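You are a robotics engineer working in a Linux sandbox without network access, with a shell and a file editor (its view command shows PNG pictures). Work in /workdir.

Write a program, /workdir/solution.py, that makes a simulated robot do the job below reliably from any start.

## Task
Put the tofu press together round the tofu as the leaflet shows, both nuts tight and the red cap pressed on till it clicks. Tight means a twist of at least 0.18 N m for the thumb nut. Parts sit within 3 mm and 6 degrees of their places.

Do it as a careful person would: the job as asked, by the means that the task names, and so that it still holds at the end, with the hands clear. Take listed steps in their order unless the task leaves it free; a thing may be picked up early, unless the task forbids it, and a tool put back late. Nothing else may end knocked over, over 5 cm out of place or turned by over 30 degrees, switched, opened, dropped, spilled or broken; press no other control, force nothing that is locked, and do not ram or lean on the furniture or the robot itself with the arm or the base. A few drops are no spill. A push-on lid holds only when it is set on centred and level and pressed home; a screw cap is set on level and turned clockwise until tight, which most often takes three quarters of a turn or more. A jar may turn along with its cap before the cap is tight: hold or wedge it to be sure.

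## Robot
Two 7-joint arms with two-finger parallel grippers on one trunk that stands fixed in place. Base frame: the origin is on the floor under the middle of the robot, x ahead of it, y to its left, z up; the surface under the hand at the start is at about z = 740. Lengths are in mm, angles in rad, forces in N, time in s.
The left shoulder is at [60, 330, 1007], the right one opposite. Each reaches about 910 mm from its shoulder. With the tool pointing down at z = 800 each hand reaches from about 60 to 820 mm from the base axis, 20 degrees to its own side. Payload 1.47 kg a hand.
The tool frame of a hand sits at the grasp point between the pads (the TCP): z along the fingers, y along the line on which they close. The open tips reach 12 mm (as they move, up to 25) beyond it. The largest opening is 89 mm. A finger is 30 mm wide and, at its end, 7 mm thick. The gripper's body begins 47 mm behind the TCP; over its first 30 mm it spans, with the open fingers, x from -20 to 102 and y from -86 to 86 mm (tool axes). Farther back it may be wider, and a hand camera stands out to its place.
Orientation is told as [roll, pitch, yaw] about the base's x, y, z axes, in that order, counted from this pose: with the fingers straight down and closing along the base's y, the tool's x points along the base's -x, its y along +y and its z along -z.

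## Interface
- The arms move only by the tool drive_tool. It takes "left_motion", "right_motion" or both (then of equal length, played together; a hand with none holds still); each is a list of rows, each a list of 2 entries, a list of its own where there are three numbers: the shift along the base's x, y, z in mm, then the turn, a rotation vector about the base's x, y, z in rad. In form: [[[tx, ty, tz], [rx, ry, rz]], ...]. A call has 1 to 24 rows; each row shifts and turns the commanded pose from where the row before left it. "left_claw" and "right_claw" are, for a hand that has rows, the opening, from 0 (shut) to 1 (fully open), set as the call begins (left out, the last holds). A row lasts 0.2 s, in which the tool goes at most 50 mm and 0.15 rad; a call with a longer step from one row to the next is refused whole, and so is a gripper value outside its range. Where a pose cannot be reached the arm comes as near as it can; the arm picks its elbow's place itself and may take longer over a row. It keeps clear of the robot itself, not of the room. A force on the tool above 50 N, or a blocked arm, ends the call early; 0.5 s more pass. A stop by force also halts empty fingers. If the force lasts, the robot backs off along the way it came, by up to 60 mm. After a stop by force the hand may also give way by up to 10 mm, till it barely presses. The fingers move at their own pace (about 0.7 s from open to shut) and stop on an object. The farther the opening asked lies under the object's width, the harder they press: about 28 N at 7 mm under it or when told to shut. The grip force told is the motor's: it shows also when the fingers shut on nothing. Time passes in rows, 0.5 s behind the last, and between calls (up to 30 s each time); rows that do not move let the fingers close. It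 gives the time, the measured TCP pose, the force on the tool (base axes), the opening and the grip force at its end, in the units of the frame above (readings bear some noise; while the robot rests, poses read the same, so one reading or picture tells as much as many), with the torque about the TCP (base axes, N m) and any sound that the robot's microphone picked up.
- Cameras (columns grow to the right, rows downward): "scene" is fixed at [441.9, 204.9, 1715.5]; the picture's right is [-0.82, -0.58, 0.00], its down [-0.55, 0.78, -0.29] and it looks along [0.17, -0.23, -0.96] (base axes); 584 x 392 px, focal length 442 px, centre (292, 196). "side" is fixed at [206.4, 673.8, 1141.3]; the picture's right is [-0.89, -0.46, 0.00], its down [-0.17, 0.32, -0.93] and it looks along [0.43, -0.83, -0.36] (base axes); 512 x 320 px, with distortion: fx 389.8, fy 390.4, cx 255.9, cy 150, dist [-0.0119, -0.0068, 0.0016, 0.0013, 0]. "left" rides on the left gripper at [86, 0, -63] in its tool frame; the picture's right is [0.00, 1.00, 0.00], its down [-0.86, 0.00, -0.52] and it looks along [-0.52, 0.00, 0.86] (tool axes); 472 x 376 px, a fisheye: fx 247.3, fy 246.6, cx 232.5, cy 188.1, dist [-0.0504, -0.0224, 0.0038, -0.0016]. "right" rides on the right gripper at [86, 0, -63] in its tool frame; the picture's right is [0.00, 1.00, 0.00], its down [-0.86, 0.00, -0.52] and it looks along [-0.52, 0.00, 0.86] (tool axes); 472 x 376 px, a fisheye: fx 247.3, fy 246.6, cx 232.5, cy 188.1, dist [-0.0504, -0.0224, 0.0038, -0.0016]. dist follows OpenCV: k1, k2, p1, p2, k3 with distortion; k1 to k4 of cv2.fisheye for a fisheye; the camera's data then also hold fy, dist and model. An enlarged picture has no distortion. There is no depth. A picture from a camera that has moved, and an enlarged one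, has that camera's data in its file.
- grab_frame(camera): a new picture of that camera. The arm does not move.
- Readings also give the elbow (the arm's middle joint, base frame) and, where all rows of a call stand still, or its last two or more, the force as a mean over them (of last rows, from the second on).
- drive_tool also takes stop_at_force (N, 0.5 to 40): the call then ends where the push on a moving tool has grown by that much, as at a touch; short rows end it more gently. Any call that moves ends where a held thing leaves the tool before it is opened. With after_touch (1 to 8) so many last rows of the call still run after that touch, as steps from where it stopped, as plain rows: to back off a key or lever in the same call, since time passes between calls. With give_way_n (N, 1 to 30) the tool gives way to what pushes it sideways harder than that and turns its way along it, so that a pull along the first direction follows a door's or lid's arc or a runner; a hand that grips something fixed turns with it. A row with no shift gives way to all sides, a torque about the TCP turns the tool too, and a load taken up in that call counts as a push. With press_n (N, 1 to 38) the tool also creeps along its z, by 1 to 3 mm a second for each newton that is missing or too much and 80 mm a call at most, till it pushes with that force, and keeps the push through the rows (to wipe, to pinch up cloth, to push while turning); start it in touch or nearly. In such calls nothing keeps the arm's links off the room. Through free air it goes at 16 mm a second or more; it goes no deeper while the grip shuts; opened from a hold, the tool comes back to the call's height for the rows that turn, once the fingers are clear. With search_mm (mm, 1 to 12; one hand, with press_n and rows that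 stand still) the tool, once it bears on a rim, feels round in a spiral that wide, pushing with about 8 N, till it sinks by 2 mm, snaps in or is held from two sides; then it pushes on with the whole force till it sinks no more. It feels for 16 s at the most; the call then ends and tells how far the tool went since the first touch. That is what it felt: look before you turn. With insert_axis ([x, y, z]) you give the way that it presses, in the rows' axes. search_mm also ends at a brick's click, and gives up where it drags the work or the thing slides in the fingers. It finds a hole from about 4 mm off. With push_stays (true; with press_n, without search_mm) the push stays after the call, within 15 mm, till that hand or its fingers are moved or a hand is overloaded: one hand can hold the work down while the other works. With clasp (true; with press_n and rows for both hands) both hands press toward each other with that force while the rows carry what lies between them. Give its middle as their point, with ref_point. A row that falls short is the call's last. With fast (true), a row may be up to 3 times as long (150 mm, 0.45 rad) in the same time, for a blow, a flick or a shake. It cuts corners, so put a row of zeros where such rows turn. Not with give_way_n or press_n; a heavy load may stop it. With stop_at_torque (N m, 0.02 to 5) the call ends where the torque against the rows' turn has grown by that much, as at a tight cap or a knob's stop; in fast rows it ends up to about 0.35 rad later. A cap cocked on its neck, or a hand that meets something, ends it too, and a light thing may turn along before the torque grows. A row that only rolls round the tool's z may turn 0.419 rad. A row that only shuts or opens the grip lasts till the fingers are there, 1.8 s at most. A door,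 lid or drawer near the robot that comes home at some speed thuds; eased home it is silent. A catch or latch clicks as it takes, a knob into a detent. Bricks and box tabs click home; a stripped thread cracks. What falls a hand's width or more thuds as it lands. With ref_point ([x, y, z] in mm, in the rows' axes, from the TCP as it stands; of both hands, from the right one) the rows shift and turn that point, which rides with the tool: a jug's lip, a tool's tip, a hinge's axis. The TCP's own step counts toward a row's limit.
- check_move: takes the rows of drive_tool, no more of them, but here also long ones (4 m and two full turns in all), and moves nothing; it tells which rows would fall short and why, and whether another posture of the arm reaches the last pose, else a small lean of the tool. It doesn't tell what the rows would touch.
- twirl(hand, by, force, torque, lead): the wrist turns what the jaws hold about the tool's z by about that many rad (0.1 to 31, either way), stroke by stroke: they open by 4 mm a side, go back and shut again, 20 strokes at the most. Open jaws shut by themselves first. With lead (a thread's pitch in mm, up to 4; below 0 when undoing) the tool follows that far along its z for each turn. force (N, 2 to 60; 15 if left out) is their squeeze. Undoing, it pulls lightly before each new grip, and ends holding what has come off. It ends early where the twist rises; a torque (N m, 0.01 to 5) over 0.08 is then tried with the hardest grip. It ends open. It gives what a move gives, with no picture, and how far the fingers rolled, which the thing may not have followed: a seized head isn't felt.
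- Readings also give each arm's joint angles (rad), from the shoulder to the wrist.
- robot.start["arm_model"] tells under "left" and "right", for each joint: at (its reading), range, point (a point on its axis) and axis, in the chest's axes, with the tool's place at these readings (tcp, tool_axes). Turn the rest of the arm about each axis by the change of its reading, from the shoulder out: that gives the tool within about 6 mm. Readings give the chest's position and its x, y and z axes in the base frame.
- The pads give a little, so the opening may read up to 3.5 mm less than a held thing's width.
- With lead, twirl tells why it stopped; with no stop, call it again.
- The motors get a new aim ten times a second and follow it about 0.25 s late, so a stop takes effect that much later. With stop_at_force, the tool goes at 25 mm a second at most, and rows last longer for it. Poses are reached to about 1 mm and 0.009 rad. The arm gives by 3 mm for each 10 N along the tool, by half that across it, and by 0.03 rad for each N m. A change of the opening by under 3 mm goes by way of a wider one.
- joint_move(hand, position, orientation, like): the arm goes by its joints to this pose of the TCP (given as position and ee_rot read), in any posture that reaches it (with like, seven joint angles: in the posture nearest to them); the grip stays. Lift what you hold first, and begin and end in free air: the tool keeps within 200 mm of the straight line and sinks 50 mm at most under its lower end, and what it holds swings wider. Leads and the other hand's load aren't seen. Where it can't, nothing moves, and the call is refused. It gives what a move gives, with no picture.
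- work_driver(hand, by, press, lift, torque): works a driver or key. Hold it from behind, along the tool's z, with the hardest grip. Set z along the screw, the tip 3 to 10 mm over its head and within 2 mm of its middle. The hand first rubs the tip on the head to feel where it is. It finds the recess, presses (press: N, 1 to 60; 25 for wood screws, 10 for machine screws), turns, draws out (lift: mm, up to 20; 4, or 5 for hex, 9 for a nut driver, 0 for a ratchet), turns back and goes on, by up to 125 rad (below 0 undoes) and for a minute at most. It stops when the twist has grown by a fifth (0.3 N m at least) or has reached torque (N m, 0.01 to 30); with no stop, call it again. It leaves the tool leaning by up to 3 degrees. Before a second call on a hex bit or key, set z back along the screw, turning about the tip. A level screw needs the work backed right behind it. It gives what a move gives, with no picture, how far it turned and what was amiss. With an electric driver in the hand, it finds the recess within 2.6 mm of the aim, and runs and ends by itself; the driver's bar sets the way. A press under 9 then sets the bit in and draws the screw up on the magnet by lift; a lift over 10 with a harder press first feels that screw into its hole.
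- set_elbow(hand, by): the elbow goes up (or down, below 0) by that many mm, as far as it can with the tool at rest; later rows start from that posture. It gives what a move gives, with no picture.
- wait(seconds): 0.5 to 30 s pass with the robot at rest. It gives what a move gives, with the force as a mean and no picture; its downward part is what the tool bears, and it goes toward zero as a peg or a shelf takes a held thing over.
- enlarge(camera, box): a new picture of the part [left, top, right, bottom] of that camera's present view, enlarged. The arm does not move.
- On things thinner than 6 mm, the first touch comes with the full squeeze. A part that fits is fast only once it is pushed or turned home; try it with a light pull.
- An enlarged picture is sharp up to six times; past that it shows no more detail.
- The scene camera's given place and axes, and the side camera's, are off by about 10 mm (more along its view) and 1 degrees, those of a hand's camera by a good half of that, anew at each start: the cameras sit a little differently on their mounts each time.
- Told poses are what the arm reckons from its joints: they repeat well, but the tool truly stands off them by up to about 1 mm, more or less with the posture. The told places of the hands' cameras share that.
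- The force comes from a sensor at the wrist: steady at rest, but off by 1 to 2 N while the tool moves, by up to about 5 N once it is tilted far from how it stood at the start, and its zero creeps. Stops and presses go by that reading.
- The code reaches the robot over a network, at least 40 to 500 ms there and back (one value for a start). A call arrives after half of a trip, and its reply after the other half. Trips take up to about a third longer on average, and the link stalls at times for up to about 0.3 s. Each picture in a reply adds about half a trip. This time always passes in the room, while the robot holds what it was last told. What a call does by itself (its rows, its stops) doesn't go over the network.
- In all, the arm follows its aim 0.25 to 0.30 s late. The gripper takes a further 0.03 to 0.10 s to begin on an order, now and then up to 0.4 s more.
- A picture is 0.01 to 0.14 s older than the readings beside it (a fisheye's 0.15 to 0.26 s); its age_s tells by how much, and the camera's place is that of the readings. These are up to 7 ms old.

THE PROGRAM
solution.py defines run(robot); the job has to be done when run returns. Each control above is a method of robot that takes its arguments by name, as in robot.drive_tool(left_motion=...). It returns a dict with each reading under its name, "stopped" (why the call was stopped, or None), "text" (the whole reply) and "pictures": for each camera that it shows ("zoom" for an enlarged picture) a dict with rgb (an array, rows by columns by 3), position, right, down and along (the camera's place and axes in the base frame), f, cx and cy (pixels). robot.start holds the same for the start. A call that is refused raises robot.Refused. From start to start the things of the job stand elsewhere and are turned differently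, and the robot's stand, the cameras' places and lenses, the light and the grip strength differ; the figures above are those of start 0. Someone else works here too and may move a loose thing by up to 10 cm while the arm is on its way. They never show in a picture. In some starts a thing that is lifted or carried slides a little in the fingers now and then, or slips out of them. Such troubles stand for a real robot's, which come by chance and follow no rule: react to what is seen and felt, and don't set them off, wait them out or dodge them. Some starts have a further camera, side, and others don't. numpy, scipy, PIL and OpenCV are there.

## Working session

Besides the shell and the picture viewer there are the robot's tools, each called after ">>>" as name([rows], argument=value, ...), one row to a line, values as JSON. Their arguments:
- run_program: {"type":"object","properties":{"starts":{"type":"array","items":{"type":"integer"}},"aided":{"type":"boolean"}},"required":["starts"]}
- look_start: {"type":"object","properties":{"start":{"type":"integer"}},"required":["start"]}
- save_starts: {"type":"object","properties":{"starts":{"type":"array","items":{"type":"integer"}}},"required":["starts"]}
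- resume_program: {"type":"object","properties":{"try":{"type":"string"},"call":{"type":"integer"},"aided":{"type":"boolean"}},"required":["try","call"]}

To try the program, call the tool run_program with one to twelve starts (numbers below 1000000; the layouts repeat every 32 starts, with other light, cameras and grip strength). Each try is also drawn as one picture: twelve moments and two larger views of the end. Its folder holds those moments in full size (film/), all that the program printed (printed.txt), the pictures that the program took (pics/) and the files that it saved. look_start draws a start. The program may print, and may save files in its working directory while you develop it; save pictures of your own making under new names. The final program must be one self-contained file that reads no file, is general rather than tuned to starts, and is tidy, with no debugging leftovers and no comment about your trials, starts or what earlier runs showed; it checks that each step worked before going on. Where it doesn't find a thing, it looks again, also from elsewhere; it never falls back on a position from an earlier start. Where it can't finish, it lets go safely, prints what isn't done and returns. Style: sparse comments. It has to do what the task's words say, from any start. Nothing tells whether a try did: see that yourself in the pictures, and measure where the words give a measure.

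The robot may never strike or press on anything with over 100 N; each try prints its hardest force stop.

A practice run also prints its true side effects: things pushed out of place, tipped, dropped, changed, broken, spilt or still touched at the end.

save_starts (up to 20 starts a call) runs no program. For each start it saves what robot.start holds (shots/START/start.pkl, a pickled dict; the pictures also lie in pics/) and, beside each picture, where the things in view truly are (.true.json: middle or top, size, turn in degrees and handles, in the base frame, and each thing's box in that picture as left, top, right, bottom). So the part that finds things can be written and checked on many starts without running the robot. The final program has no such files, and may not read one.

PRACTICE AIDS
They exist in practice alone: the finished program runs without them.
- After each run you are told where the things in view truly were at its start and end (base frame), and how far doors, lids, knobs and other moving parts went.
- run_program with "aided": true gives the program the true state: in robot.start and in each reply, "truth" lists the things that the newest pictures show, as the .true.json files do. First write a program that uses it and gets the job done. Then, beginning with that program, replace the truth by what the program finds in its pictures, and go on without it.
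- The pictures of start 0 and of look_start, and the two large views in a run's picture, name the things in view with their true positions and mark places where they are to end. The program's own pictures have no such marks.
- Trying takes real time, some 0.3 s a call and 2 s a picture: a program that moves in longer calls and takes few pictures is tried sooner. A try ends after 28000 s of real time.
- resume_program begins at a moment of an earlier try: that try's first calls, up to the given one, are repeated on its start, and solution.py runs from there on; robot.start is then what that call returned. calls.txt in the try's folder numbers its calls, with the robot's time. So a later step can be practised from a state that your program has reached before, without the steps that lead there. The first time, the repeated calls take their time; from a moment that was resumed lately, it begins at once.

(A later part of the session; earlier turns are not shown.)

View /workdir/t/a.png

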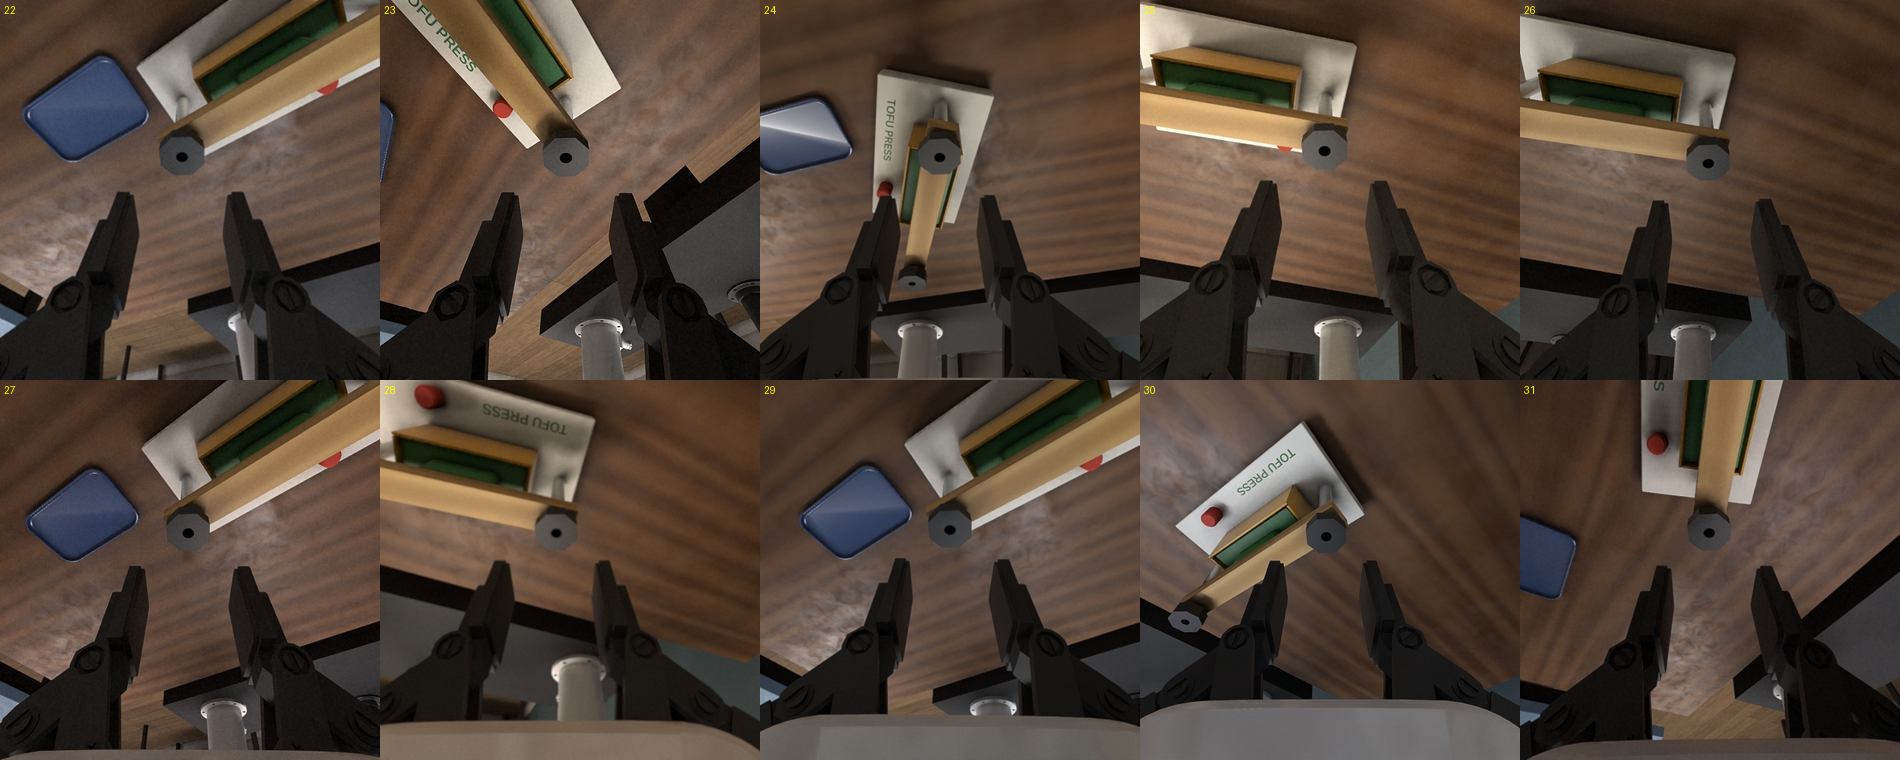

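View /workdir/t/b.png

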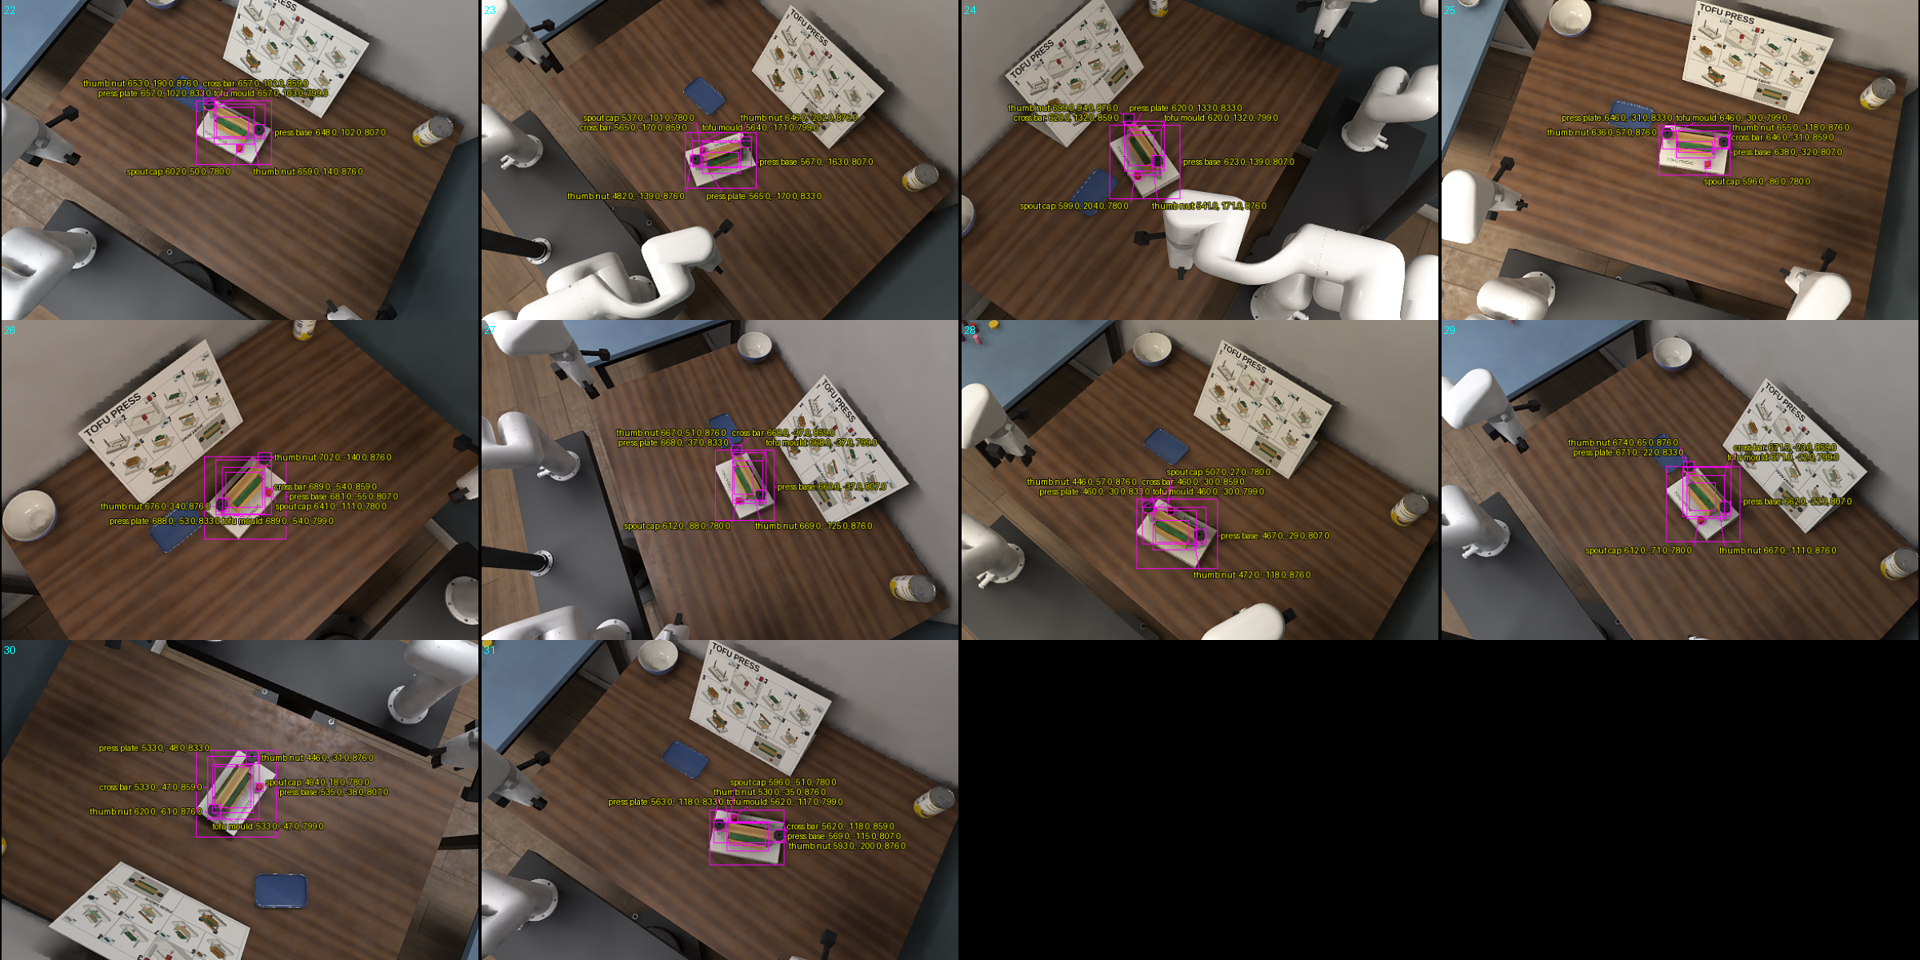

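View /workdir/runs/035_start27/film.png

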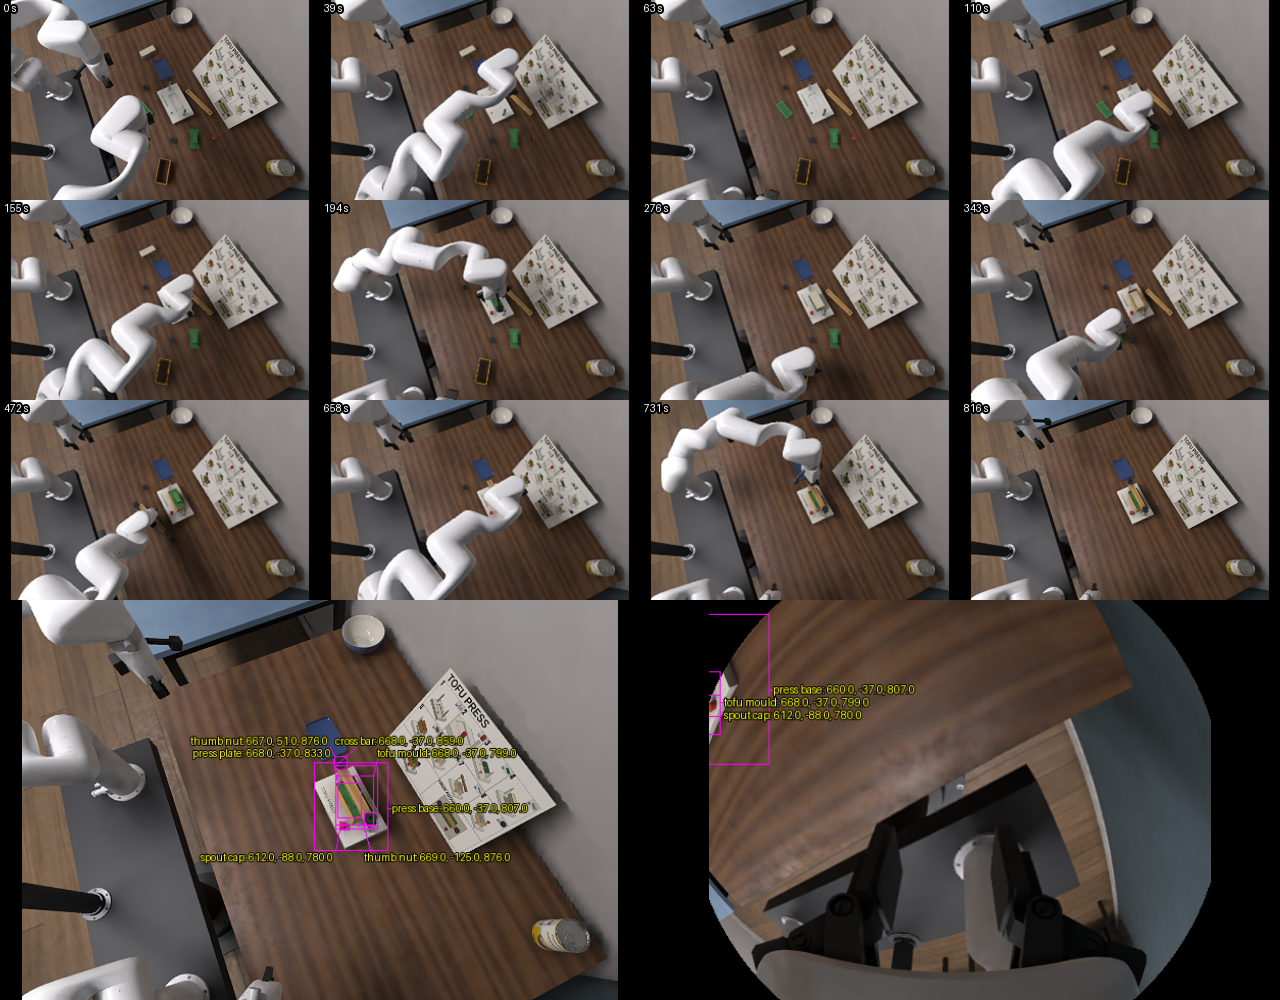

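```bash
cd /workdir && cmp solution.py runs/035_start31/solution.py && echo identical; grep -n -i "debug\|trace\|pickle\|truth\|open(" solution.py
```

```text
identical
```

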